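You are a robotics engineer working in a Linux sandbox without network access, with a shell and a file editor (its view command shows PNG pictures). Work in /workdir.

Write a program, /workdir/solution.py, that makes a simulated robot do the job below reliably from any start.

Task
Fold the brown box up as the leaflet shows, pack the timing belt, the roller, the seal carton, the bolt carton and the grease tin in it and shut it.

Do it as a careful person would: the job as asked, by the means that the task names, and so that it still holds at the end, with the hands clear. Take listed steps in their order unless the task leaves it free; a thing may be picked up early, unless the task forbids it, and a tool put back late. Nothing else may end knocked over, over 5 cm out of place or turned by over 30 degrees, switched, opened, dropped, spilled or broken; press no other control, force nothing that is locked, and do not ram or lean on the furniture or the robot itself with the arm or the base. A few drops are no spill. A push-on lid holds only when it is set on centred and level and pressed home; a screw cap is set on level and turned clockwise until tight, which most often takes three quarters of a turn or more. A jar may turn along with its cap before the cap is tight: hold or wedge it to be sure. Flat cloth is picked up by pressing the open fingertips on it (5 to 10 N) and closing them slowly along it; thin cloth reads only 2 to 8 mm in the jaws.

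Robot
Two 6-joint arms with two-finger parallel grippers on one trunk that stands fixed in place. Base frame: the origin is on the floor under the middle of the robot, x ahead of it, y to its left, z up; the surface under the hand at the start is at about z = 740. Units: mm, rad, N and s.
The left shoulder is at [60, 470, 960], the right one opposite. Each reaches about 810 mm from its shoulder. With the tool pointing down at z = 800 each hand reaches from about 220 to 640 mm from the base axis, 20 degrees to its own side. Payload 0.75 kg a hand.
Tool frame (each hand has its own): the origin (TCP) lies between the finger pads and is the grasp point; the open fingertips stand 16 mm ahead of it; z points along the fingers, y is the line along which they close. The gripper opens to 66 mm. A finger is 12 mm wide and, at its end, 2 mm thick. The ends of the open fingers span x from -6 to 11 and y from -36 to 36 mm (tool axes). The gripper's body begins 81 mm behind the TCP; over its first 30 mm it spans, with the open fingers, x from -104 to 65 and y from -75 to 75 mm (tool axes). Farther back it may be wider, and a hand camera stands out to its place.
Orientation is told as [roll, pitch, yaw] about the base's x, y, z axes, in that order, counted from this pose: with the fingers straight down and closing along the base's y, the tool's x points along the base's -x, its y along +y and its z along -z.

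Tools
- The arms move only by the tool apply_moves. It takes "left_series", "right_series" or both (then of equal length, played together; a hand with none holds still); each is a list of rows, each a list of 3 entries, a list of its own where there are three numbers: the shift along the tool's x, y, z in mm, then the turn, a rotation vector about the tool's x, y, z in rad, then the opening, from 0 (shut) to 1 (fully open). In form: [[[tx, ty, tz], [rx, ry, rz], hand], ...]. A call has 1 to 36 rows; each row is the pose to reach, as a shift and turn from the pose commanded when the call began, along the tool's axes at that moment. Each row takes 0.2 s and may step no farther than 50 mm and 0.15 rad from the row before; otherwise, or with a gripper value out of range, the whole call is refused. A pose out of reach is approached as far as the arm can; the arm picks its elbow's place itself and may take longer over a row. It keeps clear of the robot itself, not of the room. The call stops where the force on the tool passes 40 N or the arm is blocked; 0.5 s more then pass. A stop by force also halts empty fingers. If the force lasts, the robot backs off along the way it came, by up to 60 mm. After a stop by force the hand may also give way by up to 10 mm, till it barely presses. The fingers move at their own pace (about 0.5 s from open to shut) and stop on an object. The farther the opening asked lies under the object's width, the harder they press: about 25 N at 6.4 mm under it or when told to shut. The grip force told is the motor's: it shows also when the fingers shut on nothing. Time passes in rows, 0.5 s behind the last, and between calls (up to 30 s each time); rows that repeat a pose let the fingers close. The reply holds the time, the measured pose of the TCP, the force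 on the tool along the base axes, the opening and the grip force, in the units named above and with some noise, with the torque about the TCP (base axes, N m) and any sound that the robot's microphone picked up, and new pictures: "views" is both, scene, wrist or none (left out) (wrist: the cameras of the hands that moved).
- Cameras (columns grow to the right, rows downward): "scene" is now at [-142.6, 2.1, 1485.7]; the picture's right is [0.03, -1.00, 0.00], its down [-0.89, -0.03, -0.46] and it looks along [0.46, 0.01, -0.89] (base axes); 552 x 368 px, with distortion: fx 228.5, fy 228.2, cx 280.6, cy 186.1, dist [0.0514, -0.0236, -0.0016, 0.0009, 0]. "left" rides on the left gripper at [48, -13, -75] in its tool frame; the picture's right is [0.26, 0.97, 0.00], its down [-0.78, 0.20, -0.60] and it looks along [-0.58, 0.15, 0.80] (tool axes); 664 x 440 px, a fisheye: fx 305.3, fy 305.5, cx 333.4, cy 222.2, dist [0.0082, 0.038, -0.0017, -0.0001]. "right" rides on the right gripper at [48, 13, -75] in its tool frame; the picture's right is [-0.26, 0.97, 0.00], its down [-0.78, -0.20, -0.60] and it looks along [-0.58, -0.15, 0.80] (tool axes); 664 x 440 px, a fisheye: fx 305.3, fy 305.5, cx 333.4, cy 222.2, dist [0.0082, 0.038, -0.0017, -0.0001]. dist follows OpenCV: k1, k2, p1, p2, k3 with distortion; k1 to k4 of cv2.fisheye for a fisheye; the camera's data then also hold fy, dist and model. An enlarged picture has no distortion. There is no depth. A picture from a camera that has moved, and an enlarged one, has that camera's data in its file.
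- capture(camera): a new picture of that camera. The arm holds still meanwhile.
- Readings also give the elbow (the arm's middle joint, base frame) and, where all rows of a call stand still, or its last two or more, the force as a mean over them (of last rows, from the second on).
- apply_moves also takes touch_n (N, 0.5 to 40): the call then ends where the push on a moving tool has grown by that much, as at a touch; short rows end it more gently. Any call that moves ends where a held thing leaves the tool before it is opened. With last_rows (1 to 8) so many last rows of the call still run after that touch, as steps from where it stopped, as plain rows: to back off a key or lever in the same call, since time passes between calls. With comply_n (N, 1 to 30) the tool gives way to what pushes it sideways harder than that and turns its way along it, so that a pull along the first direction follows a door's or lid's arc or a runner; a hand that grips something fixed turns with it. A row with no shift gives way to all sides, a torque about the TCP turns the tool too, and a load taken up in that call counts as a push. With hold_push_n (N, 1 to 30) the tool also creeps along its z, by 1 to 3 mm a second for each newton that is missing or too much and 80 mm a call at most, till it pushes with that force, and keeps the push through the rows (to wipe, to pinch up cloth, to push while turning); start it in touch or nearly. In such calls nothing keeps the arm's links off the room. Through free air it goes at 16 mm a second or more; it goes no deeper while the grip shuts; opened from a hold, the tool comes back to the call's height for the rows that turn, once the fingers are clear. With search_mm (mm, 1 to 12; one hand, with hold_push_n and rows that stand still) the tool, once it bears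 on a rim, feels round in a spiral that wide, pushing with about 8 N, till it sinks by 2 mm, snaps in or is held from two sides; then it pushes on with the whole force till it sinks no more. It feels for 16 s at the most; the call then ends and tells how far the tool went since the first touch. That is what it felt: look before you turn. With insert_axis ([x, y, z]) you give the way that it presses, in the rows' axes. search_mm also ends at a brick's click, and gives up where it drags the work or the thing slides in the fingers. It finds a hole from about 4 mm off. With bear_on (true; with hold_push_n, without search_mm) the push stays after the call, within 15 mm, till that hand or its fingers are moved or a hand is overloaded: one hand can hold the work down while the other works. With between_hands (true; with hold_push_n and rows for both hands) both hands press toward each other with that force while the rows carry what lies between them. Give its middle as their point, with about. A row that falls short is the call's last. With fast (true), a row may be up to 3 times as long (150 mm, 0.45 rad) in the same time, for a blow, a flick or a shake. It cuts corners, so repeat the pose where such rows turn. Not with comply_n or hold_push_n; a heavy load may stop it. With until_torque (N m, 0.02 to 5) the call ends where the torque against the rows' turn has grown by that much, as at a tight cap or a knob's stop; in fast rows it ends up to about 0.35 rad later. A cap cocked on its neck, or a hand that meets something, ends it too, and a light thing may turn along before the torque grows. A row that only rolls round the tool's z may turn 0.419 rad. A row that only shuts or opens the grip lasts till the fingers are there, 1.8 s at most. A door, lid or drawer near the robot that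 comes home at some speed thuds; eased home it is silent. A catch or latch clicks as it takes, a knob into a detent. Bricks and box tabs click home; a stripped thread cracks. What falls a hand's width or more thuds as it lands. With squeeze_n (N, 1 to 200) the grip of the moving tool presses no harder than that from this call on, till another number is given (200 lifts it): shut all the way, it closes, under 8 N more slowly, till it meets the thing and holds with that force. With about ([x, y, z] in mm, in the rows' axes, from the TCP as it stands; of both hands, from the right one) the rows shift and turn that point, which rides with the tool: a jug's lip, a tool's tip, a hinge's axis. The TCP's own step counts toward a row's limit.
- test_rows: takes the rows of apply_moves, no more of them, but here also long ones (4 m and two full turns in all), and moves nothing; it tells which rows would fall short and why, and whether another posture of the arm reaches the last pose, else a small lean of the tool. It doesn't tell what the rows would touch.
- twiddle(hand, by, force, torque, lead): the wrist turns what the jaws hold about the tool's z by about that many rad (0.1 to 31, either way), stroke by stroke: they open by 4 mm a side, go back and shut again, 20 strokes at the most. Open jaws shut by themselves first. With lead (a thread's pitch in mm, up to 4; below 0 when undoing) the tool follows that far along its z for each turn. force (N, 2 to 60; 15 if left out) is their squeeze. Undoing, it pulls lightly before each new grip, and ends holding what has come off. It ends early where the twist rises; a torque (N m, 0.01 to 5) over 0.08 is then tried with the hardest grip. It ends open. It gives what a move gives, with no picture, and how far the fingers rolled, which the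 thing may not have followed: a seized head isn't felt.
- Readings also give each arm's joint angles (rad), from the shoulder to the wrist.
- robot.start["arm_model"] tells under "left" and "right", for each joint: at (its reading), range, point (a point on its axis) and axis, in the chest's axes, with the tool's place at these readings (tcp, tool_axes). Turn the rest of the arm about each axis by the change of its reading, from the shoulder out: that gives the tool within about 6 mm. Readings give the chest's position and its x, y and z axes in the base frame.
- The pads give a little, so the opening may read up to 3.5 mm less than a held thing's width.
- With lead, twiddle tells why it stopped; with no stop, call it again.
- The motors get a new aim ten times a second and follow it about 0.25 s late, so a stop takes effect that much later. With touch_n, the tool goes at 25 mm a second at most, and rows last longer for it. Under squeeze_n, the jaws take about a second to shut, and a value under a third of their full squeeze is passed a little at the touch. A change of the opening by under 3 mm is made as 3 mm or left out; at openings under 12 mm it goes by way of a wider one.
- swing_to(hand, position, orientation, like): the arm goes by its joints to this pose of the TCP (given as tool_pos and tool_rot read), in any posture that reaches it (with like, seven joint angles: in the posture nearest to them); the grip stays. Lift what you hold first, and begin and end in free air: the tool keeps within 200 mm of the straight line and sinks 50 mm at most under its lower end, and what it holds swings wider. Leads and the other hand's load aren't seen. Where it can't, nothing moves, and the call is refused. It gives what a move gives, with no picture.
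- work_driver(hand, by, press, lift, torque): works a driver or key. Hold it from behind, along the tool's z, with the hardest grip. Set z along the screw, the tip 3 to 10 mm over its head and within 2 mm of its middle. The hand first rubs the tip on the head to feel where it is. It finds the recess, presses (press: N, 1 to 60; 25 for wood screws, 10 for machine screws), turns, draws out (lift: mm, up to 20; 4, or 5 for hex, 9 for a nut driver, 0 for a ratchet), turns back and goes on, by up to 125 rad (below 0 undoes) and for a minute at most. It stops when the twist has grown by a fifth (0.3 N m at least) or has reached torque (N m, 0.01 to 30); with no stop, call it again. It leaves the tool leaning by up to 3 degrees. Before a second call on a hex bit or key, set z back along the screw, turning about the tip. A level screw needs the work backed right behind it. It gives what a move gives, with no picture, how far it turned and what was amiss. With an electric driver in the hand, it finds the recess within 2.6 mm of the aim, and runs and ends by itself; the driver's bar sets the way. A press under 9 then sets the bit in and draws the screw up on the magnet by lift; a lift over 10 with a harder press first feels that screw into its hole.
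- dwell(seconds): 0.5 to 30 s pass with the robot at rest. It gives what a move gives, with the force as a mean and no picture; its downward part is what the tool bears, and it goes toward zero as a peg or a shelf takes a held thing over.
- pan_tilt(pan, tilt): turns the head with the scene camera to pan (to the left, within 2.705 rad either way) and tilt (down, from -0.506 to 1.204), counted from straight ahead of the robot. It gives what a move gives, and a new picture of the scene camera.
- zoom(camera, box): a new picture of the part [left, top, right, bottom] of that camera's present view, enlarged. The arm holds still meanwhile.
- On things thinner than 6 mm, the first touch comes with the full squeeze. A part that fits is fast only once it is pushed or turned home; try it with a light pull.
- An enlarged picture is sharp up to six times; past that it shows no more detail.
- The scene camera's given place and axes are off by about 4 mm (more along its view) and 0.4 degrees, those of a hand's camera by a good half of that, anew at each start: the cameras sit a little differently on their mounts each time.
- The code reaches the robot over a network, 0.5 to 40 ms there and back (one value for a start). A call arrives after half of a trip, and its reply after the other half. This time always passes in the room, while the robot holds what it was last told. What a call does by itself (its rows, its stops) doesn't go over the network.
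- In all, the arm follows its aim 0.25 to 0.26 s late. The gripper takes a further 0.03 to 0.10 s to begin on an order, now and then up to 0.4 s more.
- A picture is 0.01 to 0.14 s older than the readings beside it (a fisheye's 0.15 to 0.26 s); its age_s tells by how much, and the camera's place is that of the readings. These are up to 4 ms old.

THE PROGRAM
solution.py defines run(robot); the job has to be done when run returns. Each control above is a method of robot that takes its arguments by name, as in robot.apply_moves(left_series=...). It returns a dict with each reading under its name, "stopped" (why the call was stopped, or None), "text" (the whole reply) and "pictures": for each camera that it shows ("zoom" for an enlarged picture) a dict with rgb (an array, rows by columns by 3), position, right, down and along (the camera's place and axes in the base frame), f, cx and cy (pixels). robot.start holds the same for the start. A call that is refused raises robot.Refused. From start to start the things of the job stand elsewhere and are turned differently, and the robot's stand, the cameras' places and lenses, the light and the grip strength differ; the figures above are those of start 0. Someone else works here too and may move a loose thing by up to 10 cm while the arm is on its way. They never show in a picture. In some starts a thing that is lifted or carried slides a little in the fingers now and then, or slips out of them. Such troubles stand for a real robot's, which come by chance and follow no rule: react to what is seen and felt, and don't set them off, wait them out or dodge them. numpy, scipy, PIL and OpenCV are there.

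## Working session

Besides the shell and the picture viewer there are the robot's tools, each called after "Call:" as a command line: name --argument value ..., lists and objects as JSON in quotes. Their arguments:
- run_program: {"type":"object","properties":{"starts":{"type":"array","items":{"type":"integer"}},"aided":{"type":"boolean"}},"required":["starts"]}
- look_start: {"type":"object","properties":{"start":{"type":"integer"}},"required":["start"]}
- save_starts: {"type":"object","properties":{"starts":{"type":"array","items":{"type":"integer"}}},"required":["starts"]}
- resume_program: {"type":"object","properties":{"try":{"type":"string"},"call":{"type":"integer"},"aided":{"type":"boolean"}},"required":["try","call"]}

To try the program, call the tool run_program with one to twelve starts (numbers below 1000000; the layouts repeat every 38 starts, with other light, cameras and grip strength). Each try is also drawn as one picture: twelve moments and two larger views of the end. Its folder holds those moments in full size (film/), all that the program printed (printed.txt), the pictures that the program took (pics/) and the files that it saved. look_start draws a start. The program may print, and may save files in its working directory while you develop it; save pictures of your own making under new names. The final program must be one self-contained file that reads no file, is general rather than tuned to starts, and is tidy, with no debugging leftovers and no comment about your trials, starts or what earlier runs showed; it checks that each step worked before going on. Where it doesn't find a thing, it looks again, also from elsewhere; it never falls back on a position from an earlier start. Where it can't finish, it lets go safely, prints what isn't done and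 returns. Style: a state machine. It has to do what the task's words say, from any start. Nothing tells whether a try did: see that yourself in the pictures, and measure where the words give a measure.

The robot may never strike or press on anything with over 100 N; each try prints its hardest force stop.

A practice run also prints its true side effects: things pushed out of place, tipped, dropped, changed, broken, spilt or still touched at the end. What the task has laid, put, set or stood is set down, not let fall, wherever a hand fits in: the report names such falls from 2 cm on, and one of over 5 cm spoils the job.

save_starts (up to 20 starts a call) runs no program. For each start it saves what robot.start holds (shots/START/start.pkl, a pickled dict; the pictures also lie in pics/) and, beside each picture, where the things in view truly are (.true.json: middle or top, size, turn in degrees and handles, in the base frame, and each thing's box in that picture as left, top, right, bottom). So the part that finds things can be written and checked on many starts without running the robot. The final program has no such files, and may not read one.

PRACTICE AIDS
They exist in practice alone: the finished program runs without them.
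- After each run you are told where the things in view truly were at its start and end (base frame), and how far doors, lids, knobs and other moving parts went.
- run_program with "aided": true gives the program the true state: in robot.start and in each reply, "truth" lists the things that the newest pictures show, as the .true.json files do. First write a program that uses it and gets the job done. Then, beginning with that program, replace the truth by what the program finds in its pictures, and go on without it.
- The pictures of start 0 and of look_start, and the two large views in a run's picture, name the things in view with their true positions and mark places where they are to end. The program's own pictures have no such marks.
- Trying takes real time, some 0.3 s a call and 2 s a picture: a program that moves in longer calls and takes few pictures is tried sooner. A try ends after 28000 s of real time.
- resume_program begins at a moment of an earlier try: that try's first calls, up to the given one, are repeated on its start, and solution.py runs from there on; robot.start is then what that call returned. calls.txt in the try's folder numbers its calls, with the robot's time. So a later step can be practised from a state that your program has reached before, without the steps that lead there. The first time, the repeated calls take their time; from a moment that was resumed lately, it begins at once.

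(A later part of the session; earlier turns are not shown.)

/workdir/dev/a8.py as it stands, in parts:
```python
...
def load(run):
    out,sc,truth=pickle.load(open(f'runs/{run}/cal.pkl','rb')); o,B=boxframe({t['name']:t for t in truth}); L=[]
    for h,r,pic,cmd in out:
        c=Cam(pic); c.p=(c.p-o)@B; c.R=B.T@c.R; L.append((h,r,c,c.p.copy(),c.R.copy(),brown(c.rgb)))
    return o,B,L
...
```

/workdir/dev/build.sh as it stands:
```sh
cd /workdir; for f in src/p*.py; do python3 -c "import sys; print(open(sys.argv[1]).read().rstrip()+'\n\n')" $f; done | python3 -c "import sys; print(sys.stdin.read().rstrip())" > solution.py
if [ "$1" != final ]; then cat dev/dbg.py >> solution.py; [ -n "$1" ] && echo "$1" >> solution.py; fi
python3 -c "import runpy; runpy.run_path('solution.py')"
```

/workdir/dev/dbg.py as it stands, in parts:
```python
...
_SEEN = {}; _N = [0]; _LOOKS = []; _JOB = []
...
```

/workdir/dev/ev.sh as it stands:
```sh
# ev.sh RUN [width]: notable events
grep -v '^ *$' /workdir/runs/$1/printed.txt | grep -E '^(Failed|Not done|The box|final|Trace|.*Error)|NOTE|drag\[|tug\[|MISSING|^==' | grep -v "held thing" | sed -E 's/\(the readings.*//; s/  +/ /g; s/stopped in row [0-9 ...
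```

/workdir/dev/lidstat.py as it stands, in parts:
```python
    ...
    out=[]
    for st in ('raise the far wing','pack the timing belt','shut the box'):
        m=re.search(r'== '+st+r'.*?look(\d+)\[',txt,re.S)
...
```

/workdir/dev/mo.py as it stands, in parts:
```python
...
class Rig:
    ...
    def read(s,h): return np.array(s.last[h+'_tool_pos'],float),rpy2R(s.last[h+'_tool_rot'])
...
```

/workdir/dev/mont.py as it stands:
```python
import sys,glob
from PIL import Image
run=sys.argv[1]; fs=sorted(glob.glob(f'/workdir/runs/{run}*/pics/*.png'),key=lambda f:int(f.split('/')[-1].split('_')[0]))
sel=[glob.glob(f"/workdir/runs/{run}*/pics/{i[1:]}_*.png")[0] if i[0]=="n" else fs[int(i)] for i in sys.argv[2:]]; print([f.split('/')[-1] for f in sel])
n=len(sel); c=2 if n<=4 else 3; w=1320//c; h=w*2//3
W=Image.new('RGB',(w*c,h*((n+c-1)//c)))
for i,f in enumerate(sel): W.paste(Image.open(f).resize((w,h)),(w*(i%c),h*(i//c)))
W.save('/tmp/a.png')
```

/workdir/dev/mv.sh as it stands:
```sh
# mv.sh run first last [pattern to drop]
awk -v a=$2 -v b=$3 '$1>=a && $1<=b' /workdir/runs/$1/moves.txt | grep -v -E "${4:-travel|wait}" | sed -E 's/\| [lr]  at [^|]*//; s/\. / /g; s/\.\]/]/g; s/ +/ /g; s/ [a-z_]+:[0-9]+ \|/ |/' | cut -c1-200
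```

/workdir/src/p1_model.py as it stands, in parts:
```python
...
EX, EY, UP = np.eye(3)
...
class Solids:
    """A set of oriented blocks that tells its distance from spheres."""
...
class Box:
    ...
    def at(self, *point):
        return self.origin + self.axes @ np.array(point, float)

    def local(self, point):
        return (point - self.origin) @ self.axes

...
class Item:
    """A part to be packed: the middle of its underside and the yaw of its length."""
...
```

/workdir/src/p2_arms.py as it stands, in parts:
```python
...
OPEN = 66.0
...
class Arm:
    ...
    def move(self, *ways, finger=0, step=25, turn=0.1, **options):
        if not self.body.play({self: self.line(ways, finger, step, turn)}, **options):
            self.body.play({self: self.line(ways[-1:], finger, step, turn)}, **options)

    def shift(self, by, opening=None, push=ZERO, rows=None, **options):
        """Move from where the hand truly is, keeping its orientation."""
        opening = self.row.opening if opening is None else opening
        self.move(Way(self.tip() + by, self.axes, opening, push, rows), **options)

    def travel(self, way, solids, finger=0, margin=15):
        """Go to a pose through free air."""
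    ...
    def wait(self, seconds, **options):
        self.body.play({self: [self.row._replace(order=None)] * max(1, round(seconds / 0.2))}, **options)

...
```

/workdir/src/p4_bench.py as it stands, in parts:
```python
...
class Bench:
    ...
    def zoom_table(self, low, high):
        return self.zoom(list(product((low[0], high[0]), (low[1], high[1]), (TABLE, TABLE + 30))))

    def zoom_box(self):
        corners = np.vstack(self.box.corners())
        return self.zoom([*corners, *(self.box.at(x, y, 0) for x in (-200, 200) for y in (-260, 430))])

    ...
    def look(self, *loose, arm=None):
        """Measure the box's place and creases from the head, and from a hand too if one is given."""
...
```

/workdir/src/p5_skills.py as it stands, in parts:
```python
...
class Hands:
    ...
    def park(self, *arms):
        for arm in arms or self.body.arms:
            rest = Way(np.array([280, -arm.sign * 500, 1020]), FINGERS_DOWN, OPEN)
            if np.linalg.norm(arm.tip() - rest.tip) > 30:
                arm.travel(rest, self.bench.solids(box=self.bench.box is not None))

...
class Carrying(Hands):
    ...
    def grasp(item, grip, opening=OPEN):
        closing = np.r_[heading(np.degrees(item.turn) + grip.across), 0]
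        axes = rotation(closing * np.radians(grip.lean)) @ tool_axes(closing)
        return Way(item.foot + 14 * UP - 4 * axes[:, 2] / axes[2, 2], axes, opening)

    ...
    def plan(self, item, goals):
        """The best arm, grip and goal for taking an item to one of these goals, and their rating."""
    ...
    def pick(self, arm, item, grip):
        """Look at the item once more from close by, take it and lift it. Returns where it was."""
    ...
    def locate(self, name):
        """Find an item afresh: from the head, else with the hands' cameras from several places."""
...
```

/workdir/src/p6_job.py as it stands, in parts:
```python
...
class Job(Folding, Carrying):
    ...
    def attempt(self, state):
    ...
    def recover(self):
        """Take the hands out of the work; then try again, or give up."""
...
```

```bash
cd /workdir; for s in 40 61 56 38 41 46 47 55 60 63 53 39; do echo "#### $s"; sh dev/ev.sh 125_start$s 170 | grep -v "drag\[\|^==\|heard\|^final\|The box is" | sed -E 's/a move was stopped.*/STOP/'; done
```

```text
#### 40
 NOTE[571] (left hand): the force on the tool passed its limit at 40 N drag:1203 bring:1863 prepare:1875
Failed to raise the near wing: STOP
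Failed to pack the bolt carton: a part slipped out of the fingers.
 spot s bolt carton MISSING ([373.0, 347.0, 752.0], 0)
 tug[803] [373. 347.9 740. ]
 spot s bolt carton MISSING ([313.0, 416.0, 752.0], 0)
 spot s bolt carton MISSING ([313.0, 416.0, 752.0], 0)
 tug[815] [314.1 418.1 740. ]
 spot s bolt carton MISSING ([116.0, 407.0, 18.0], 90)
 spot s bolt carton MISSING ([116.0, 407.0, 18.0], 90)
 spot s bolt carton MISSING ([116.0, 407.0, 18.0], 90)
 spot s bolt carton MISSING ([116.0, 407.0, 18.0], 90)
 spot l bolt carton MISSING ([116.0, 407.0, 18.0], 90)
 spot l bolt carton MISSING ([116.0, 407.0, 18.0], 90)
 spot l bolt carton MISSING ([116.0, 407.0, 18.0], 90)
 spot l bolt carton MISSING ([116.0, 407.0, 18.0], 90)
 spot l bolt carton MISSING ([116.0, 407.0, 18.0], 90)
 spot r bolt carton MISSING ([116.0, 407.0, 18.0], 90)
 spot r bolt carton MISSING ([116.0, 407.0, 18.0], 90)
 spot r bolt carton MISSING ([116.0, 407.0, 18.0], 90)
 spot r bolt carton MISSING ([116.0, 407.0, 18.0], 90)
 spot r bolt carton MISSING ([116.0, 407.0, 18.0], 90)
Failed to pack the bolt carton: the bolt carton cannot be found.
 spot s bolt carton MISSING ([116.0, 407.0, 18.0], 90)
 spot s bolt carton MISSING ([116.0, 407.0, 18.0], 90)
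 spot s bolt carton MISSING ([116.0, 407.0, 18.0], 90)
 spot l bolt carton MISSING ([116.0, 407.0, 18.0], 90)
 spot l bolt carton MISSING ([116.0, 407.0, 18.0], 90)
 spot l bolt carton MISSING ([116.0, 407.0, 18.0], 90)
 spot l bolt carton MISSING ([116.0, 407.0, 18.0], 90)
 spot l bolt carton MISSING ([116.0, 407.0, 18.0], 90)
 spot r bolt carton MISSING ([116.0, 407.0, 18.0], 90)
 spot r bolt carton MISSING ([116.0, 407.0, 18.0], 90)
 spot r bolt carton MISSING ([116.0, 407.0, 18.0], 90)
 spot r bolt carton MISSING ([116.0, 407.0, 18.0], 90)
 spot r bolt carton MISSING ([116.0, 407.0, 18.0], 90)
Failed to pack the bolt carton: the bolt carton cannot be found.
 spot s bolt carton MISSING ([116.0, 407.0, 18.0], 90)
 spot s bolt carton MISSING ([116.0, 407.0, 18.0], 90)
 spot s bolt carton MISSING ([116.0, 407.0, 18.0], 90)
 spot l bolt carton MISSING ([116.0, 407.0, 18.0], 90)
 spot l bolt carton MISSING ([116.0, 407.0, 18.0], 90)
 spot l bolt carton MISSING ([116.0, 407.0, 18.0], 90)
 spot l bolt carton MISSING ([116.0, 407.0, 18.0], 90)
 spot l bolt carton MISSING ([116.0, 407.0, 18.0], 90)
 spot r bolt carton MISSING ([116.0, 407.0, 18.0], 90)
 spot r bolt carton MISSING ([116.0, 407.0, 18.0], 90)
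 spot r bolt carton MISSING ([116.0, 407.0, 18.0], 90)
 spot r bolt carton MISSING ([116.0, 407.0, 18.0], 90)
 spot r bolt carton MISSING ([116.0, 407.0, 18.0], 90)
Failed to pack the bolt carton: the bolt carton cannot be found.
 spot s bolt carton MISSING ([116.0, 407.0, 18.0], 90)
 spot s bolt carton MISSING ([116.0, 407.0, 18.0], 90)
 spot s bolt carton MISSING ([116.0, 407.0, 18.0], 90)
 spot l bolt carton MISSING ([116.0, 407.0, 18.0], 90)
 spot l bolt carton MISSING ([116.0, 407.0, 18.0], 90)
 spot l bolt carton MISSING ([116.0, 407.0, 18.0], 90)
 spot l bolt carton MISSING ([116.0, 407.0, 18.0], 90)
 spot l bolt carton MISSING ([116.0, 407.0, 18.0], 90)
 spot r bolt carton MISSING ([116.0, 407.0, 18.0], 90)
 spot r bolt carton MISSING ([116.0, 407.0, 18.0], 90)
 spot r bolt carton MISSING ([116.0, 407.0, 18.0], 90)
 spot r bolt carton MISSING ([116.0, 407.0, 18.0], 90)
 spot r bolt carton MISSING ([116.0, 407.0, 18.0], 90)
Failed to pack the bolt carton: the bolt carton cannot be found.
 spot s bolt carton MISSING ([116.0, 407.0, 18.0], 90)
 spot s bolt carton MISSING ([116.0, 407.0, 18.0], 90)
 spot s bolt carton MISSING ([116.0, 407.0, 18.0], 90)
 spot l bolt carton MISSING ([116.0, 407.0, 18.0], 90)
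 spot l bolt carton MISSING ([116.0, 407.0, 18.0], 90)
 spot l bolt carton MISSING ([116.0, 407.0, 18.0], 90)
 spot l bolt carton MISSING ([116.0, 407.0, 18.0], 90)
 spot l bolt carton MISSING ([116.0, 407.0, 18.0], 90)
 spot r bolt carton MISSING ([116.0, 407.0, 18.0], 90)
 spot r bolt carton MISSING ([116.0, 407.0, 18.0], 90)
 spot r bolt carton MISSING ([116.0, 407.0, 18.0], 90)
 spot r bolt carton MISSING ([116.0, 407.0, 18.0], 90)
 spot r bolt carton MISSING ([116.0, 407.0, 18.0], 90)
Failed to pack the bolt carton: the bolt carton cannot be found.
 spot s bolt carton MISSING ([116.0, 407.0, 18.0], 90)
 spot s bolt carton MISSING ([116.0, 407.0, 18.0], 90)
 spot s bolt carton MISSING ([116.0, 407.0, 18.0], 90)
 spot l bolt carton MISSING ([116.0, 407.0, 18.0], 90)
 spot l bolt carton MISSING ([116.0, 407.0, 18.0], 90)
 spot l bolt carton MISSING ([116.0, 407.0, 18.0], 90)
 spot l bolt carton MISSING ([116.0, 407.0, 18.0], 90)
 spot l bolt carton MISSING ([116.0, 407.0, 18.0], 90)
 spot r bolt carton MISSING ([116.0, 407.0, 18.0], 90)
 spot r bolt carton MISSING ([116.0, 407.0, 18.0], 90)
 spot r bolt carton MISSING ([116.0, 407.0, 18.0], 90)
 spot r bolt carton MISSING ([116.0, 407.0, 18.0], 90)
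 spot r bolt carton MISSING ([116.0, 407.0, 18.0], 90)
Failed to pack the bolt carton: the bolt carton cannot be found.
Not done: pack the bolt carton, pack the grease tin, raise the lid, shut the box.
#### 61
 NOTE[81] (left hand): the force on the tool passed its limit at 40 N drag:1203 bring:1863 prepare:1875
Failed to raise the far side: STOP
 NOTE[597] (left hand): the force on the tool passed its limit at 40 N drag:1203 bring:1863 prepare:1875
Failed to raise the near wing: STOP
 NOTE[609] (left hand): the force on the tool passed its limit at 40 N drag:1203 bring:1863 prepare:1875
Failed to raise the near wing: STOP
 NOTE[621] (left hand): the force on the tool passed its limit at 40 N drag:1203 bring:1863 prepare:1875
Failed to raise the near wing: STOP
 tug[833] [767.2 379. 740. ]
 tug[842] [683.8 343.5 740. ]
#### 56
 NOTE[202] (right hand): the force on the tool passed its limit at 40 N drag:1203 bring:1863 prepare:1875
Failed to raise the near side: STOP
 NOTE[214] (right hand): the force on the tool passed its limit at 40 N drag:1203 bring:1863 prepare:1875
Failed to raise the near side: STOP
Failed to pack the bolt carton: a part slipped out of the fingers.
 spot s bolt carton MISSING ([330.0, 419.0, 752.0], 0)
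#### 38
 NOTE[209] (right hand): the force on the tool passed its limit at 40 N pinch:1264 raise_flap:1333 side:1896
Failed to raise the near side: STOP
#### 41
 NOTE[221] (right hand): the force on the tool passed its limit at 40 N pinch:1272 raise_flap:1333 side:1896
Failed to raise the near side: STOP
 NOTE[606] (left hand): the force on the tool passed its limit at 40 N drag:1203 bring:1863 prepare:1875
Failed to raise the near wing: STOP
#### 46
 tug[206] [ 645.2 -292.1 740. ]
#### 47
#### 55
Failed to raise the near side: the right hand came down on something.
#### 60
#### 63
 spot s bolt carton MISSING ([432.0, 269.0, 752.0], 0)
 spot s bolt carton MISSING ([432.0, 269.0, 752.0], 0)
Failed to fold the near back ear in: a part slipped out of the fingers.
 spot s bolt carton MISSING ([403.0, 379.0, 752.0], 0)
 spot s bolt carton MISSING ([403.0, 379.0, 752.0], 0)
#### 53
 tug[739] [ 710.1 -329.5 740. ]
#### 39
 tug[770] [693.3 335.5 740. ]
Failed to pack the bolt carton: a part slipped out of the fingers.
 spot s bolt carton MISSING ([594.0, 362.0, 752.0], 0)
```

View /workdir/runs/125_start40/film.png

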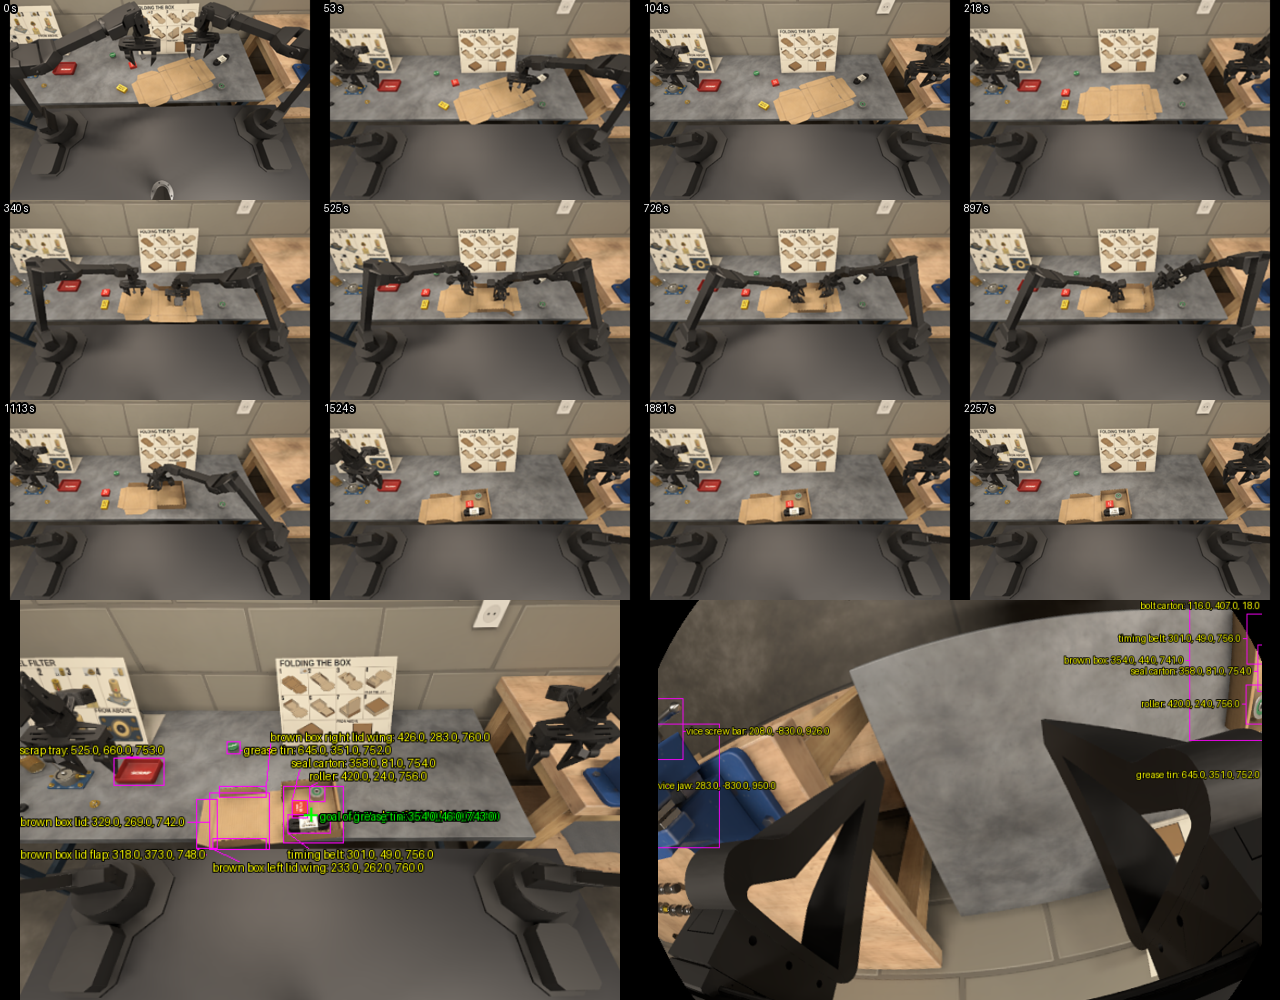

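```bash
cd /workdir && awk '/== pack the bolt carton/{f=1} f' runs/125_start40/printed.txt | head -30 | cut -c1-190; sh dev/mv.sh 125_start40 778 818 "wait" | cut -c1-170; cat src/p1_model.py | sed -n 225,283p
```

```text
== pack the bolt carton @call 777 t=1455
  look69[778] s q=0.99 at [381.9 -18.5   0.8] err [-2.9 -0.7 -0.4]
  spot s bolt carton [359.1 371.  740. ] [ 0.1 -1.  -0.6]
  plan[779] ('bolt carton', 0.85, 'left', (90, 30), array([385.3, -49.5, 743. ]))
  spot l bolt carton [359.  370.4 740. ] [ 0.  -1.6  0. ]
   NOTE[788] stopped in row 4 (left hand): the held thing left the tool travel:508 set_down:1679 carry:1695
Failed to pack the bolt carton: a part slipped out of the fingers.
== pack the bolt carton @call 792 t=1475
  look70[793] s q=0.98 at [381.9 -18.5   0.8] err [-2.9 -0.7 -0.4]
  spot s bolt carton MISSING ([373.0, 347.0, 752.0], 0)
  spot s bolt carton [373.  347.9 740. ] [-0.   0.9  3.1]
  plan[795] ('bolt carton', 0, None, None, None)
  plan[795] ('bolt carton', 0, None, None, None)
   NOTE[801] stopped in row 3 (left hand): the held thing left the tool lift_off:1122 tug:1728 put_aside:1752
  tug[803] [373.  347.9 740. ]
  look71[806] s q=0.88 at [344.4  60.4   4. ] err [-16.6  29.8 -13.3]
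  spot s bolt carton MISSING ([313.0, 416.0, 752.0], 0)
  spot s bolt carton MISSING ([313.0, 416.0, 752.0], 0)
  spot s bolt carton [314.1 418.1 740. ] [1.1 2.1 2.7]
  plan[809] ('bolt carton', 0, None, None, None)
  plan[809] ('bolt carton', 0, None, None, None)
   NOTE[814] heard: thud tug:1727 put_aside:1752 pack:1995
  tug[815] [314.1 418.1 740. ]
  look72[817] s q=0.96 at [351.1  43.6   5.9] err [-6.3  9.4 -3.9] flap=52/20
  spot s bolt carton MISSING ([116.0, 407.0, 18.0], 90)
  spot s bolt carton MISSING ([116.0, 407.0, 18.0], 90)
  spot s bolt carton MISSING ([116.0, 407.0, 18.0], 90)
  spot s bolt carton MISSING ([116.0, 407.0, 18.0], 90)
  spot l bolt carton MISSING ([116.0, 407.0, 18.0], 90)
  spot l bolt carton MISSING ([116.0, 407.0, 18.0], 90)
780 travel:508 pick:1658 | l* at [376 371 82] err [-1.1 -2.2 -0.2] push [0 0 0] F [-3 1 1] w 65.9/66 g 0 # flap=52 fs=90 fbe=87 fwg=87 nbe=88 nw=92
782 descend:517 pick:1667 | l* at [357 370 55] err [-0.8 -1.6 0.2] push [0 0 0] F [ 2 -0 1] w 50.0/50 g 0 # flap=52 fbe=87 fwg=87 ns=90 nbe=88 nw=92
783 descend:517 pick:1667 | l* at [357 372 40] err [-1.7 -2.2 -0.4] push [0 0 0] F [-0 0 1] w 50.0/50 g 0 # flap=52 fbe=87 fwg=87 ns=90 nbe=88 nw=92
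784 descend:517 pick:1667 | l* at [358 372 28] err [-0.8 -2.3 0.6] push [0 0 0] F [-2 0 1] w 50.0/50 g 0 # flap=52 fbe=87 fwg=87 ns=90 nbe=88 nw=92
785 descend:517 pick:1667 | l* at [358 373 16] err [ 1.1 -2.7 1.5] push [0 0 0] F [-1 0 1] w 50.0/50 g 0 # flap=52 fbe=87 fwg=87 ns=90 nbe=88 nw=92
786 pick:1668 carry:1691 | l* at [356 373 9] err [-0.5 -2 0.7] push [0 0 0] F [ 2 -1 8] w 35.1/0 g 33 # flap=52 fbe=87 fwg=87 ns=90 nbe=88 nw=92
787 shift:496 carry:1694 | l* at [356 371 81] err [-1.3 -1.3 1.5] push [0 0 0] F [-0 1 -4] w 35.1/0 g 33 # flap=52 fbe=87 fwg=87 ns=90 nbe=88 nw=92
789 halted:582 travel:508 | r* at [ 280 -500 280] err [-3.7 0.1 2.1] push [0 0 0] F [-2 -0 -2] w 65.9/66 g 0 # flap=52 fs=90 fbe=87 fwg=87 ns=90 nbe=88 nw=92
789 travel:508 set_down:1679 | l* at [385 -52 85] err [ -1.1 359.5 -10.5] push [0 0 0] F [ 1 -1 -0] w 0.0/0 g 23 # flap=52 fs=90 fbe=87 fwg=87 ns=90 nbe=88 nw=92
790 withdraw:1140 | l* at [393 309 95] err [ 1.2 -1.4 -2.2] push [0 0 0] F [ 1 -0 -2] w 0.0/0 g 23 # flap=52 fs=90 fbe=87 fwg=87 ns=90 nbe=88 nw=92
791 travel:508 park:1129 | l* at [280 500 280] err [-1.8 -1.3 2.2] push [0 0 0] F [2 0 1] w 65.9/66 g 0 # flap=52 fwg=87 nw=92
796 travel:508 approach:1115 | l* at [400 314 70] err [ 1.3 -0 0.1] push [0 0 0] F [-2 1 2] w 20.0/20 g 0 # flap=52 fs=90 fbe=87 fwg=87 ns=90 nbe=88 nw=92
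797 approach:1117 tug:1725 | l* at [400 314 51] err [ 1 -0.4 1.7] push [0 0 0] F [ 1 -0 1] w 20.0/20 g 0 # flap=52 fs=90 fbe=87 fwg=87 ns=90 nbe=88 nw=92
798 descend:517 tug:1726 | l* at [400 314 41] err [ 1.5 -0.6 1.6] push [0 0 0] F [0 1 2] w 20.0/20 g 0 # flap=52 fs=90 fbe=87 fwg=87 ns=90 nbe=88 nw=92
799 descend:517 tug:1726 | l* at [399 315 32] err [ 1.4 -0.8 1 ] push [0 0 0] F [ 2 -0 2] w 20.0/20 g 0 # flap=52 fs=90 fbe=87 fwg=87 ns=90 nbe=88 nw=92
800 tug:1727 put_aside:1752 | l* at [336 393 10] err [ 7.3 -4.4 7.7] push [-1 2 0] F [ 4 -5 5] w 21.1/20 g 9 # flap=46 fs=90 fbe=87 fwg=87 nbe=88 nw=92
802 halted:582 lift_off:1122 | r* at [ 280 -500 280] err [-2.7 0.1 3.2] push [0 0 0] F [ 0 -0 0] w 65.9/66 g 0 # flap=52 fs=90 fbe=87 fwg=87 nbe=88 nw=92
802 lift_off:1122 tug:1728 | l* at [343 389 80] err [ 1.2 -0.3 -21.4] push [0 0 0] F [ 2 -1 0] w 20.4/20 g 0 # flap=52 fs=90 fbe=87 fwg=87 nbe=88 nw=92
803 lift_off:1122 tug:1728 | l* at [343 389 80] err [ 1.3 -0.5 0.9] push [0 0 0] F [-1 1 -2] w 20.4/20 g 0 # flap=52 fs=90 fbe=87 fwg=87 nbe=88 nw=92
804 travel:508 park:1129 | l* at [280 500 280] err [-2.2 -0.4 1.3] push [0 0 0] F [ 1 -0 -2] w 65.9/66 g 0 # flap=52 fwg=87 nbe=88 nw=92
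810 travel:508 approach:1115 | l* at [368 407 70] err [0.6 0.2 1.9] push [0 0 0] F [1 0 2] w 20.0/20 g 0 # flap=52 fs=90 fbe=87 fwg=87 nbe=88 nw=92
811 approach:1117 tug:1725 | l* at [368 407 51] err [-1.1 0.3 1.5] push [0 0 0] F [ 1 -0 2] w 20.0/20 g 0 # flap=52 fs=90 fbe=87 fwg=87 nbe=88 nw=92
812 descend:517 tug:1726 | l* at [368 407 41] err [-1.1 -0.2 0.2] push [0 0 0] F [0 0 2] w 20.0/20 g 0 # flap=52 fs=90 fbe=87 fwg=87 nbe=88 nw=92
813 descend:517 tug:1726 | l* at [369 407 33] err [-1 -0.3 1.5] push [0 0 0] F [-1 -1 5] w 20.4/20 g 1 # flap=52 fs=90 fbe=87 fwg=87 nbe=88 nw=92
814 tug:1727 put_aside:1752 | l* at [271 427 10] err [1.8 0.1 1.5] push [-2 0 0] F [ 2 -1 -2] w 20.0/20 g 0 # flap=20 fbe=87 fwg=87 ns=90 nbe=88 nw=92
815 lift_off:1122 tug:1728 | l* at [273 427 80] err [2 0.3 3.2] push [0 0 0] F [-0 -1 -3] w 20.0/20 g 0 # flap=20 fbe=87 fwg=87 ns=90 nbe=88 nw=92
816 travel:508 park:1129 | l* at [280 500 280] err [-2.6 1 1.7] push [0 0 0] F [ 1 -1 -2] w 65.9/66 g 0 # flap=20 fwg=87 nw=92
    def frames(self):
        """For each panel the turn and shift that take its flat coordinates to the base frame."""
        frames = {None: (self.axes, self.origin)}
        for name, panel in PANELS.items():
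            axes, shift = frames[panel.parent]
            bend = rotation(panel.axis * np.radians(self.angles[name]))
            frames[name] = axes @ bend, shift + axes @ (panel.hinge - bend @ panel.hinge)
        del frames[None]
        return frames

    def corners(self):
        return [PANELS[name].corners @ axes.T + shift for name, (axes, shift) in self.frames().items()]

    def solids(self):
        return [block(PANELS[name].corners.min(0), PANELS[name].corners.max(0), *frame)
                for name, frame in self.frames().items()]


# size: length, width, height; slot: its place in the box; closing: the box axis along which it is held there
Kind = namedtuple('Kind', 'size shape slot closing')
KINDS = {
    'timing belt': Kind((137, 43, 26), 'oval', (-52, 7), EX),
    'roller': Kind((50, 50, 27), 'round', (63, -29), EY),
    'seal carton': Kind((50, 50, 22), 'square', (4, 38), EY),
    'bolt carton': Kind((62, 36, 24), 'oblong', (3, -31), EX),
    'grease tin': Kind((44, 44, 24), 'round', (62, 38), EY),
}


class Item:
    """A part to be packed: the middle of its underside and the yaw of its length."""

    def __init__(self, name, foot, turn=0.0):
        self.name, self.kind = name, KINDS[name]
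        self.foot, self.turn = np.array(foot, float), turn

    def outline(self, inset=0):
        length, width = np.array(self.kind.size[:2]) - 2 * inset
        if self.kind.shape in ('square', 'oblong'):
            flat = np.array([(1, 1), (-1, 1), (-1, -1), (1, -1)]) * (length / 2, width / 2)
        else:
            flat = heading(np.arange(7.5, 360, 15)).T * width / 2
            flat[:, 0] += np.sign(flat[:, 0]) * (length - width) / 2
        return flat @ yaw(self.turn)[:2, :2].T + self.foot[:2]

    def corners(self, inset=0, bottom=0):
        return np.array([(x, y, self.foot[2] + z) for z in (bottom, self.kind.size[2]) for x, y in self.outline(inset)])

    def solid(self):
        length, width, height = self.kind.size
        return block((-length / 2, -width / 2, 0), (length / 2, width / 2, height), yaw(self.turn), self.foot)

    def spheres(self):
        length, width, height = self.kind.size
        return np.array([np.r_[self.foot + yaw(self.turn) @ (x, y, height / 2), 15]
                         for x in np.linspace(12 - length / 2, length / 2 - 12, 2 + length // 60)
                         for y in (12 - width / 2, width / 2 - 12)])
```

```bash
cd /workdir && f(){ grep -E "^($2) " runs/125_start$1/moves.txt | grep -v travel | sed -E 's/#.*//; s/ +/ /g; s/\. / /g; s/ w [0-9.]+\/66 g [0-9]+//g; s/ [a-z]+:[0-9]+ [a-z]+:[0-9]+ \|/ |/'; grep -E "NOTE\[($2)\]" runs/125_start$1/printed.txt | cut -c1-100; }; f 61 "80|81"; f 61 "596|597"; f 61 "608|609"; f 61 "620|621"; f 56 "201|202"; f 56 "213|214";  f 41 "605|606"; f 40 "570|571"; sh dev/mv.sh 125_start38 204 209; sh dev/mv.sh 125_start41 215 221
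```

```text
80 drag:1184 | l* at [424 235 4.] err [-1.3 5 -0.5] push [ 0 0 -12.] F [-6 4 27.] | r* at [400 -27 4.] err [-2.9 -1 0.9] push [ 0 0 -12.] F [-6 -9 20.] 
81 drag:1203 | l* at [385 175 3.] err [35.1 53.4 0.6] push [ -2 -5 -13.] F [ 0 -1 4.] | r* at [345 -85 5.] err [35.9 40.1 3.9] push [ -5 -5 -14.] F [-3 -4 0.] 
   NOTE[81] stopped in row 9 (left hand): the force on the tool passed its limit at 40 N drag:1203 b
596 drag:1184 | l* at [392 188 4.] err [-1.3 3.3 -0.1] push [ 0 0 -12.] F [-2 2 16.] | r* at [420 -70 4.] err [ 0.2 0.5 -0.4] push [ 0 0 -12.] F [-5 -4 21.] 
597 drag:1203 | l* at [421 175 4.] err [-26.7 15.5 0.2] push [ 10 -4 -20.] F [0 2 6.] | r* at [421 -85 4.] err [ 0.4 14.3 0.6] push [-2 -1 -7.] F [-3 -3 0.] 
   NOTE[597] stopped in row 5 (left hand): the force on the tool passed its limit at 40 N drag:1203 
608 drag:1184 | l* at [394 188 4.] err [-2.9 1.3 -0.4] push [ 0 0 -12.] F [-3 5 20.] | r* at [421 -71 4.] err [-2.1 -0.7 -0.1] push [ 0 0 -12.] F [-3 -5 18.] 
609 drag:1203 | l* at [421 175 4.] err [-24.2 13 0.4] push [ 9 -4 -20.] F [ 2 -1 5.] | r* at [421 -85 4.] err [-1 11.9 1.1] push [-2 -2 -7.] F [-3 -4 -0.] 
   NOTE[609] stopped in row 5 (left hand): the force on the tool passed its limit at 40 N drag:1203 
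620 drag:1184 | l* at [399 187 4.] err [-5.1 1.3 -0.1] push [ 0 0 -12.] F [-4 3 18.] | r* at [423 -72 4.] err [-1.5 -0.9 -0.1] push [ 0 0 -12.] F [-4 -7 17.] 
621 drag:1203 | l* at [421 175 4.] err [-17.9 10.4 0 ] push [ 9 -5 -20.] F [-0 0 5.] | r* at [421 -85 4.] err [1.8 9.1 0.2] push [-2 -2 -7.] F [-2 -2 2.] 
   NOTE[621] stopped in row 6 (left hand): the force on the tool passed its limit at 40 N drag:1203 
201 drag:1184 | l* at [373 170 4.] err [-3.1 0.4 -2.3] push [ 0 0 -12.] F [-2 2 10.] | r* at [366 -90 4.] err [ 1.6 -2.1 0.2] push [ 0 0 -12.] F [-2 -4 20.] 
202 drag:1203 | l* at [378 174 2.] err [-6.4 -3.3 0.2] push [-1 0 -7.] F [-0 1 7.] | r* at [401 -85 4.] err [-27 -6.3 -0.1] push [ 10 1 -20.] F [-2 -2 7.] 
   NOTE[202] stopped in row 6 (right hand): the force on the tool passed its limit at 40 N drag:1203
213 drag:1184 | l* at [375 171 4.] err [-3.5 0.8 -2.5] push [ 0 0 -12.] F [-3 3 18.] | r* at [371 -89 4.] err [-2.8 -0.6 0.2] push [ 0 0 -12.] F [-4 -5 18.] 
214 drag:1203 | l* at [378 174 2.] err [-4.5 -2 0.4] push [-2 0 -7.] F [0 1 7.] | r* at [401 -85 4.] err [-22.7 -4.1 -0.1] push [ 10 1 -20.] F [-1 -2 6.] 
   NOTE[214] stopped in row 7 (right hand): the force on the tool passed its limit at 40 N drag:1203
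605 drag:1184 | l* at [387 184 4.] err [-3.6 2.9 -2.2] push [ 0 0 -12.] F [-2 2 16.] | r* at [415 -74 4.] err [-8.8 0.9 0.6] push [ 0 0 -12.] F [-4 -5 18.] 
606 drag:1203 | l* at [425 175 2.] err [-38.4 12 0.5] push [ 10 -3 -20.] F [-2 0 7.] | r* at [425 -85 5.] err [-17.6 10.9 0 ] push [ 1 -1 -7.] F [-1 -1 4.] 
   NOTE[606] stopped in row 4 (left hand): the force on the tool passed its limit at 40 N drag:1203 
570 drag:1184 | l* at [394 183 4.] err [-4.1 -0 -1.1] push [ 0 0 -12.] F [-3 4 14.] | r* at [417 -76 4.] err [-4.1 -1 0.2] push [ 0 0 -12.] F [-2 -3 19.] 
571 drag:1203 | l* at [425 175 3.] err [-27.8 6.8 0.2] push [ 10 -3 -20.] F [0 0 4.] | r* at [425 -85 4.] err [-8.6 6.3 0.4] push [ 1 -1 -7.] F [-0 -1 6.] 
   NOTE[571] stopped in row 6 (left hand): the force on the tool passed its limit at 40 N drag:1203 
205 approach:1117 pinch:1255 | r* at [ 277 -111 13] err [ 1.2 -0.2 1.7] push [0 0 0] F [2 1 1] w 65.7/66 g 0 # fs=92 fbe=-40
206 pinch:1257 raise_flap:1333 | r* at [ 277 -111 4] err [-0.8 -3 1.4] push [ 0 0 -10] F [-4 -6 24] w 65.7/66 g 0 # fs=92 fbe=-40
207 pinch:1257 raise_flap:1333 | r* at [ 277 -111 5] err [-0.3 -2.3 0.4] push [ 0 0 -10] F [-4 -5 14] w 65.3/66 g 0 # fs=92 fbe=-40
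208 pinch:1262 raise_flap:1333 | r* at [ 280 -111 2] err [-3.7 -0.2 1.2] push [ 0 0 -10] F [-4 -4 9] w 59.7/59 g 2 # fs=92 fbe=-40
209 pinch:1264 raise_flap:1333 | r* at [ 282 -111 3] err [-4.1 -0.6 0.8] push [ 10 -0 -20] F [ 0 -1 5] w 51.7/49 g 2 # fs=92 fbe=-40
216 approach:1117 pinch:1255 | r* at [ 313 -110 13] err [-1.8 1.8 3.7] push [0 0 0] F [1 1 2] w 66.0/66 g 0 # fs=91 fbe=-38
217 pinch:1257 raise_flap:1333 | r* at [ 313 -110 4] err [-3.7 -1.7 2.2] push [ 0 0 -10] F [-3 -7 25] w 66.0/66 g 0 # fs=91 fbe=-38
218 pinch:1257 raise_flap:1333 | r* at [ 313 -110 5] err [-3 -1.5 1.4] push [ 0 0 -10] F [-6 -8 19] w 65.1/66 g 0 # fs=91 fbe=-38
219 pinch:1262 raise_flap:1333 | r* at [ 317 -110 3] err [-3.2 0.4 1.6] push [ 0 0 -10] F [-2 -2 6] w 59.2/59 g 0 # fs=91 fbe=-38
220 pinch:1264 raise_flap:1333 | r* at [ 319 -110 3] err [-0.9 0.2 1.3] push [ 13 -0 -20] F [-15 -1 22] w 56.5/49 g 16 # fs=91 fbe=-38
221 pinch:1272 raise_flap:1333 | r* at [ 328 -110 22] err [-0.1 -2.8 1.4] push [ 13 -0 -20] F [ 0 -1 -1] w 44.2/45 g 0 # fs=91 fbe=-38 ns=20
```

```bash
cd /workdir && python3 - <<'EOF'
import re,glob
for f in sorted(glob.glob('runs/*/printed.txt')):
    L=open(f).read().split('\n')
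    for i,l in enumerate(L):
        if 'held thing' in l and ('set_down' in l or 'carry' in l):
            src=[x for x in L[max(0,i-4):i] if 'spot' in x and 'MISSING' not in x][-1:]
            pl=[x for x in L[max(0,i-5):i] if 'plan[' in x][-1:]
            after=[x for x in L[i:i+10] if ' spot ' in x and 'MISSING' not in x][:1]
            miss=[x for x in L[i:i+10] if 'MISSING' in x][:1]
            g=lambda x: re.sub(r' +',' ',x[0])[:62] if x else ''
            print(f[5:-12], re.search(r'row \d+',l).group(0), l.split('tool ')[1][:18], '|', g(src)[8:45], '->', re.search(r'array\(\[(.*?)\]',pl[0]).group(1) if pl and 'array' in pl[0] else '', '|', g(after)[-42:], 'MISS' if miss else '')
EOF
sed -n 1,140p src/p1_model.py | grep -n "def \|class " ; sed -n 75,140p src/p1_model.py
```

```text
079_start13 row 2 shift:491 carry:15 | bolt carton [398.2 429.7 740. ] [0.2  -> 400., 430., 740. | carton [398.8 425.4 740. ] [-1.2 5.4 -0.3] MISS
081_start13 row 3 shift:496 carry:15 | timing belt [ 579.2 -471.1 740. ] [ 8 -> 340. , -47.3, 743.  | belt [ 578.2 -466.6 740. ] [ 9.2 6.4 -0.3] 
090_start0 row 2 shift:496 carry:16 | grease tin [315.2 238.7 740. ] [ 0.2  -> 400., 470., 740. | se tin [317.8 216.5 740. ] [ 0.8 0.5 35. ] 
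100_start19 row 9 travel:508 set_dow | roller [ 366.6 -463.8 740. ] [ 8.6 2. -> 441.6, -47.9, 743.  | ler [ 435.6 -367.9 740. ] [ 5.6 4.1 -40. ] 
104_start12 row 6 travel:508 set_dow | seal carton [326.9 459.8 740. ] [ 3.9 -> 381.3,  20.4, 743.  | l carton [360.4 430.2 740. ] [4.4 2.2 0.7] MISS
114_start13 row 22 travel:508 set_dow | grease tin [612.9 281.7 740. ] [ 0.9  -> 438.4,  18. , 743.  | e tin [545.4 188.6 740. ] [ 1.4 5.6 -15. ] MISS
114_start14 row 8 travel:508 set_dow | seal carton [353.7 324.4 740. ] [ 4.7 -> 380., 390., 740. | arton [367.4 355.9 740. ] [ 4.4 -4.1 -0.7] 
114_start7 row 2 shift:496 carry:16 | seal carton [490. 335.6 740. ] [-7. 4 -> 440., 410., 740. | se tin [372.9 336.2 740. ] [-6.1 2.2 19. ] 
121_start13 row 3 shift:496 carry:16 | timing belt [ 580.6 -471.5 740. ] [9. -> 326.3, -12.6, 743.  | g belt [ 569.4 -460.7 740. ] [7.4 7.3 0.3] 
121_start13 row 7 travel:508 set_dow | bolt carton [461.7 471.5 740. ] [-0.3 -> 381.7, -49.9, 743.  | olt carton [511.3 366. 740. ] [1.3 7. 1.6] MISS
121_start23 row 4 travel:508 set_dow | roller [ 600.9 -321.5 740. ] [ -4.1 - -> 442.4, -48.5, 743.  | r [ 592.5 -285.2 740. ] [ -6.5 -2.2 -34. ] 
121_start23 row 8 travel:508 set_dow | roller [ 594. -286.8 740. ] [ -5. -3. -> 442.4, -48.5, 743.  | ler [513.3 -99.3 740. ] [ -0.7 -2.3 -45. ] 
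121_start9 row 1 travel:508 set_dow | bolt carton [418.7 410.8 740. ] [-5.3 -> 384.1, -46.1, 743.  | carton [418.6 406.4 740. ] [-7.4 -1.6 0.7] MISS
125_start39 row 3 shift:496 carry:16 | bolt carton [598.3 358.5 740. ] [ 1.3 -> 380.6, -48.9, 743.  | arton [595.1 358.2 740. ] [ 1.1 -3.8 -0.4] MISS
125_start40 row 4 travel:508 set_dow | bolt carton [359. 370.4 740. ] [ 0. - -> 385.3, -49.5, 743.  | lt carton [373. 347.9 740. ] [-0. 0.9 3.1] MISS
125_start56 row 3 shift:496 carry:16 | bolt carton [320.1 428.8 740. ] [-10. -> 378.5, -48.5, 743.  |  carton [321.9 425.1 740. ] [-8.1 6.1 1.3] MISS
125_start63 row 19 travel:508 set_dow | seal carton [612.4 118.1 740. ] [ 12. -> 520., 390., 740. |  
20:class Trouble(Exception):
26:def unit(v):
30:def rotation(vector):
34:def rotation_vector(matrix):
38:def roll(a):
43:def pitch(a):
48:def yaw(a):
53:def heading(degrees):
57:def tool_axes(closing, lean=ZERO):
63:def grid(low, high, step):
69:def hull(points):
74:def outward(polygon):
79:def outside(polygon, points):
85:def gap(a, b):
93:def block(low, high, axes=np.eye(3), origin=ZERO):
98:def estimate(residuals, spread, tolerance, start):
109:def climb(score, start, steps):
122:class Solids:
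125:    def __init__(self, solids):
128:    def distance(self, spheres):
134:def sphere_gap(a, b):
    side = np.roll(polygon, -1, 0) - polygon
    return np.c_[side[:, 1], -side[:, 0]] / np.maximum(np.linalg.norm(side, axis=1), 1e-9)[:, None]


def outside(polygon, points):
    """How far points lie beyond the sides of a convex polygon (negative inside)."""
    normals = outward(polygon)
    return (points @ normals.T - (normals * polygon).sum(1)).max(-1)


def gap(a, b):
    """The distance between two convex polygons (negative if they overlap)."""
    return max((q @ outward(p).T - (outward(p) * p).sum(1)).min(0).max() for p, q in ((a, b), (b, a)))


Solid = namedtuple('Solid', 'centre axes half')


def block(low, high, axes=np.eye(3), origin=ZERO):
    low, high = np.array(low, float), np.array(high, float)
    return Solid(origin + axes @ (low + high) / 2, axes, (high - low) / 2)


def estimate(residuals, spread, tolerance, start):
    """Parameters that bring the residuals toward zero, outliers aside; `spread` is how large each may be."""
    x = np.array(start, float)
    for _ in range(3):
        now = residuals(x)
        slope = np.column_stack([(residuals(x + step / 1000) - now) * 1000 for step in np.diag(spread)])
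        weighted = slope.T * 0.2 / (tolerance ** 2 + now ** 2)
        x -= spread * np.linalg.solve(weighted @ slope + np.eye(len(x)), weighted @ now + x / spread)
    return x


def climb(score, start, steps):
    """The nearest peak of a score, by trial steps that are halved twice."""
    x, best = np.array(start, float), score(start)
    for size in (1, 0.5, 0.25):
        for _ in range(12):
            trials = [x + sign * size * step for step in np.diag(steps) if step.any() for sign in (1, -1)]
            scores = [score(trial) for trial in trials]
            if max(scores) <= best:
                break
            x, best = trials[np.argmax(scores)], max(scores)
    return x


class Solids:
    """A set of oriented blocks that tells its distance from spheres."""

    def __init__(self, solids):
        self.centres, self.axes, self.halves = (np.array(v) for v in zip(*solids))

    def distance(self, spheres):
        beyond = np.abs((spheres[:, :3] - self.centres[:, None]) @ self.axes) - self.halves[:, None]
        distance = np.linalg.norm(np.maximum(beyond, 0), axis=2) + np.minimum(beyond.max(2), 0)
        return (distance - spheres[:, 3]).min()


def sphere_gap(a, b):
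    return (np.linalg.norm(a[:, None, :3] - b[:, :3], axis=2) - a[:, 3:] - b[:, 3]).min()


# ------------------------------------------------------------------------------------------- the things

CARD = 3.0
```

```bash
cd /workdir && grep "^== pack\|^== slide" runs/125_start40/printed.txt runs/125_start56/printed.txt runs/125_start47/printed.txt | cut -c1-90; cat > dev/drop.py <<'EOF'
def drop(job, name, x, y, turn=None):
    bench = job.bench
    job.park(); bench.look(); item = job.locate(name)
    def goals(grip):
        turns = [item.turn + t for t in (0, 0.5, -0.5, 1, -1)] if turn is None else [np.radians(turn + k) for k in (0, 180)]
        return [(0.01 * n, Item(name, bench.box.at(x, y, 72), t)) for n, t in enumerate(turns)]
    rating, arm, grip, goal = job.plan(item, goals)
    if not arm: return print('cannot drop', name)
    job.pick(arm, item, grip); arm.shift(72 * UP)
    way = job.grasp(goal, grip, 0); arm.travel(way, Solids(bench.furniture)); arm.load = arm.load[:0]
    arm.move(way._replace(opening=OPEN, rows=2)); arm.wait(1.5); job.park()
    bench.zoom_table((180, -500), (760, 600))
    t = _SEEN[name]; print('DROP', name, (x, y), '->', bench.box.local(np.array(t['centre'])), {k: v for k, v in t.items() if k in ('tilt', 'yaw', 'upright', 'size')})
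def EXP(job):
    for d in DROPS:
        try: drop(job, *d)
        except Trouble as e: print('trouble', e); job.recover()
    job.bench.zoom_box()
    job.todo = [s for s in job.states if list(job.states).index(s) >= list(job.states).index('pack the timing belt')]
    globals()['STOP_AT'] = job.todo[0]; job.attempt(job.todo[0])
EOF
sh dev/build.sh "DROPS=[('seal carton',-30,335),('bolt carton',92,230),('grease tin',45,328),('roller',95,-30),('timing belt',-20,-92)];exec(open('/workdir/dev/drop.py').read())"
```

```text
runs/125_start40/printed.txt:== slide the box between the hands @call 696 t=1318
runs/125_start40/printed.txt:== pack the timing belt @call 710 t=1356
runs/125_start40/printed.txt:== pack the roller @call 732 t=1387
runs/125_start40/printed.txt:== pack the seal carton @call 754 t=1419
runs/125_start40/printed.txt:== pack the bolt carton @call 777 t=1455
runs/125_start40/printed.txt:== pack the bolt carton @call 792 t=1475
runs/125_start40/printed.txt:== pack the bolt carton @call 856 t=1631
runs/125_start40/printed.txt:== pack the bolt carton @call 895 t=1757
runs/125_start40/printed.txt:== pack the bolt carton @call 934 t=1882
runs/125_start40/printed.txt:== pack the bolt carton @call 973 t=2007
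runs/125_start40/printed.txt:== pack the bolt carton @call 1012 t=2133
runs/125_start56/printed.txt:== slide the box between the hands @call 729 t=1378
runs/125_start56/printed.txt:== pack the timing belt @call 762 t=1444
runs/125_start56/printed.txt:== pack the roller @call 784 t=1473
runs/125_start56/printed.txt:== pack the seal carton @call 806 t=1506
runs/125_start56/printed.txt:== pack the bolt carton @call 829 t=1542
runs/125_start56/printed.txt:== pack the bolt carton @call 843 t=1565
runs/125_start56/printed.txt:== pack the grease tin @call 866 t=1599
runs/125_start47/printed.txt:== slide the box between the hands @call 734 t=1388
runs/125_start47/printed.txt:== pack the timing belt @call 766 t=1450
runs/125_start47/printed.txt:== pack the roller @call 789 t=1490
runs/125_start47/printed.txt:== pack the seal carton @call 811 t=1522
runs/125_start47/printed.txt:== pack the bolt carton @call 833 t=1554
runs/125_start47/printed.txt:== pack the grease tin @call 855 t=1588
```

Call:
resume_program --try "125_start47" --call 766 --aided true

```text
start 47: the program ran to its end; ended at 1567 s after 77 calls; force stops 0; side effects: kit bolts was dropped, not set down; kit grease was dropped, not set down; roller was let fall 4 cm into its place; seal carton was let fall 4 cm into its place; bolt carton was let fall 6 cm into its place; grease tin was let fall 6 cm into its place; picture: runs/126_start47/film.png
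truly, at the start (base frame, mm): brown box middle [424.0, -45.0, 741.0], turned 24.0 degrees; timing belt middle [679.0, -362.0, 753.0], turned 136.0 degrees; brown box inside top [423.0, -43.0, 743.0], turned 24.0 degrees; roller middle [486.0, -381.0, 753.0], turned 6.0 degrees; seal carton middle [325.0, 376.0, 751.0], turned -63.0 degrees; bolt carton middle [467.0, 343.0, 752.0], turned -101.0 degrees; grease tin middle [560.0, 256.0, 752.0], turned -109.0 degrees; brown box left side middle [309.0, -96.0, 741.0], turned to 0.0 degrees (shut 90.0, open 0.0); brown box left front ear middle [357.0, -203.0, 741.0], turned to -0.0 degrees (shut 90.0, open 0.0); brown box left back ear middle [263.0, 9.0, 741.0], turned to 0.0 degrees (shut 90.0, open 0.0); brown box front wall middle [471.0, -151.0, 741.0], turned to -0.0 degrees (shut 90.0, open 0.0); brown box wall top middle [482.0, -176.0, 741.0], turned to -0.0 degrees (shut 90.0, open 0.0); brown box lid middle [332.0, 162.0, 741.0], turned to -0.0 degrees (shut 90.0, open 0.0); brown box back wall middle [377.0, 61.0, 741.0], turned to -0.0 degrees (shut 90.0, open 0.0); brown box inner wall middle [493.0, -200.0, 741.0], turned to -0.0 degrees (shut 90.0, open 0.0); brown box lid flap middle [289.0, 259.0, 741.0], turned to 0.0 degrees (shut 90.0, open 0.0)
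truly, at the end (base frame, mm): brown box middle [382.0, -20.0, 741.0], turned 0.0 degrees; timing belt middle [326.0, -160.0, 761.0], turned -176.0 degrees; brown box inside top [382.0, -18.0, 743.0], turned 0.0 degrees; roller middle [454.0, -51.0, 768.0], turned 91.0 degrees; seal carton middle [348.0, 351.0, 765.0], turned 90.0 degrees; bolt carton middle [405.0, 206.0, 755.0], turned 0.0 degrees; grease tin middle [426.0, 251.0, 755.0], turned -105.0 degrees; vice jaw middle [283.0, -780.0, 950.0], slid to -0.0 (shut 0.0, open 80.0); vice screw bar middle [208.0, -780.0, 926.0], turned to -0.0 degrees (shut 0.0, open 200.0); brown box lid flap middle [380.0, 306.0, 756.0], turned to 48.7 degrees (shut 90.0, open 0.0); brown box left lid wing middle [284.0, 209.0, 760.0], turned to 91.4 degrees (shut 90.0, open 0.0); brown box lid middle [381.0, 206.0, 742.0], turned to -0.1 degrees (shut 90.0, open 0.0); scrap tray middle [525.0, 710.0, 753.0], turned -90.0 degrees; brown box right lid wing middle [477.0, 210.0, 760.0], turned to 91.1 degrees (shut 90.0, open 0.0)
truly, parts that move: brown box left side turns from 90 (shut) to 0 (open) degrees: 0 at the start, 0 to 158.2 on the way, 89.8 at the end; brown box left front ear turns from 90 (shut) to 0 (open) degrees: -0 at the start, -69 to 147.4 on the way, 89.6 at the end; brown box left back ear turns from 90 (shut) to 0 (open) degrees: 0 at the start, -68.9 to 160 on the way, 88.6 at the end; brown box front wall turns from 90 (shut) to 0 (open) degrees: -0 at the start, -0.2 to 90.7 on the way, 89.4 at the end; brown box wall top turns from 90 (shut) to 0 (open) degrees: -0 at the start, -0 to 97.4 on the way, 93 at the end; brown box lid turns from 90 (shut) to 0 (open) degrees: -0 at the start, -0.4 to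 0.4 on the way, -0.1 at the end; brown box back wall turns from 90 (shut) to 0 (open) degrees: -0 at the start, -0.5 to 0.5 on the way, 0.1 at the end; brown box inner wall turns from 90 (shut) to 0 (open) degrees: -0 at the start, -0 to 109.5 on the way, 86.1 at the end
```

```bash
cd /workdir && grep "DROP\|trouble\|cannot\|^==\|Error" runs/126_start47/printed.txt | cut -c1-200; python3 dev/mont.py 126_start47 -1
```

```text
DROP seal carton (-30, 335) -> [-25.3 371.4  25. ] {'size': [50.0, 50.0, 22.0], 'yaw': 90.0, 'tilt': 90}
DROP bolt carton (92, 230) -> [ 30.8 225.8  15. ] {'size': [62.0, 36.0, 24.0], 'yaw': 0.0, 'tilt': 180}
DROP grease tin (45, 328) -> [ 51.9 270.8  15. ] {'size': [44.0, 44.0, 24.0], 'yaw': -105.0, 'tilt': 0}
DROP roller (95, -30) -> [ 78.1 -31.5  28. ] {'size': [50.0, 50.0, 27.0], 'yaw': 91.0, 'tilt': 90}
DROP timing belt (-20, -92) -> [ -51.1 -139.5   21. ] {'size': [137.0, 43.0, 26.0], 'yaw': -176.0, 'tilt': 90}
== pack the timing belt @call 843 t=1567
['906_zoom.png']
```

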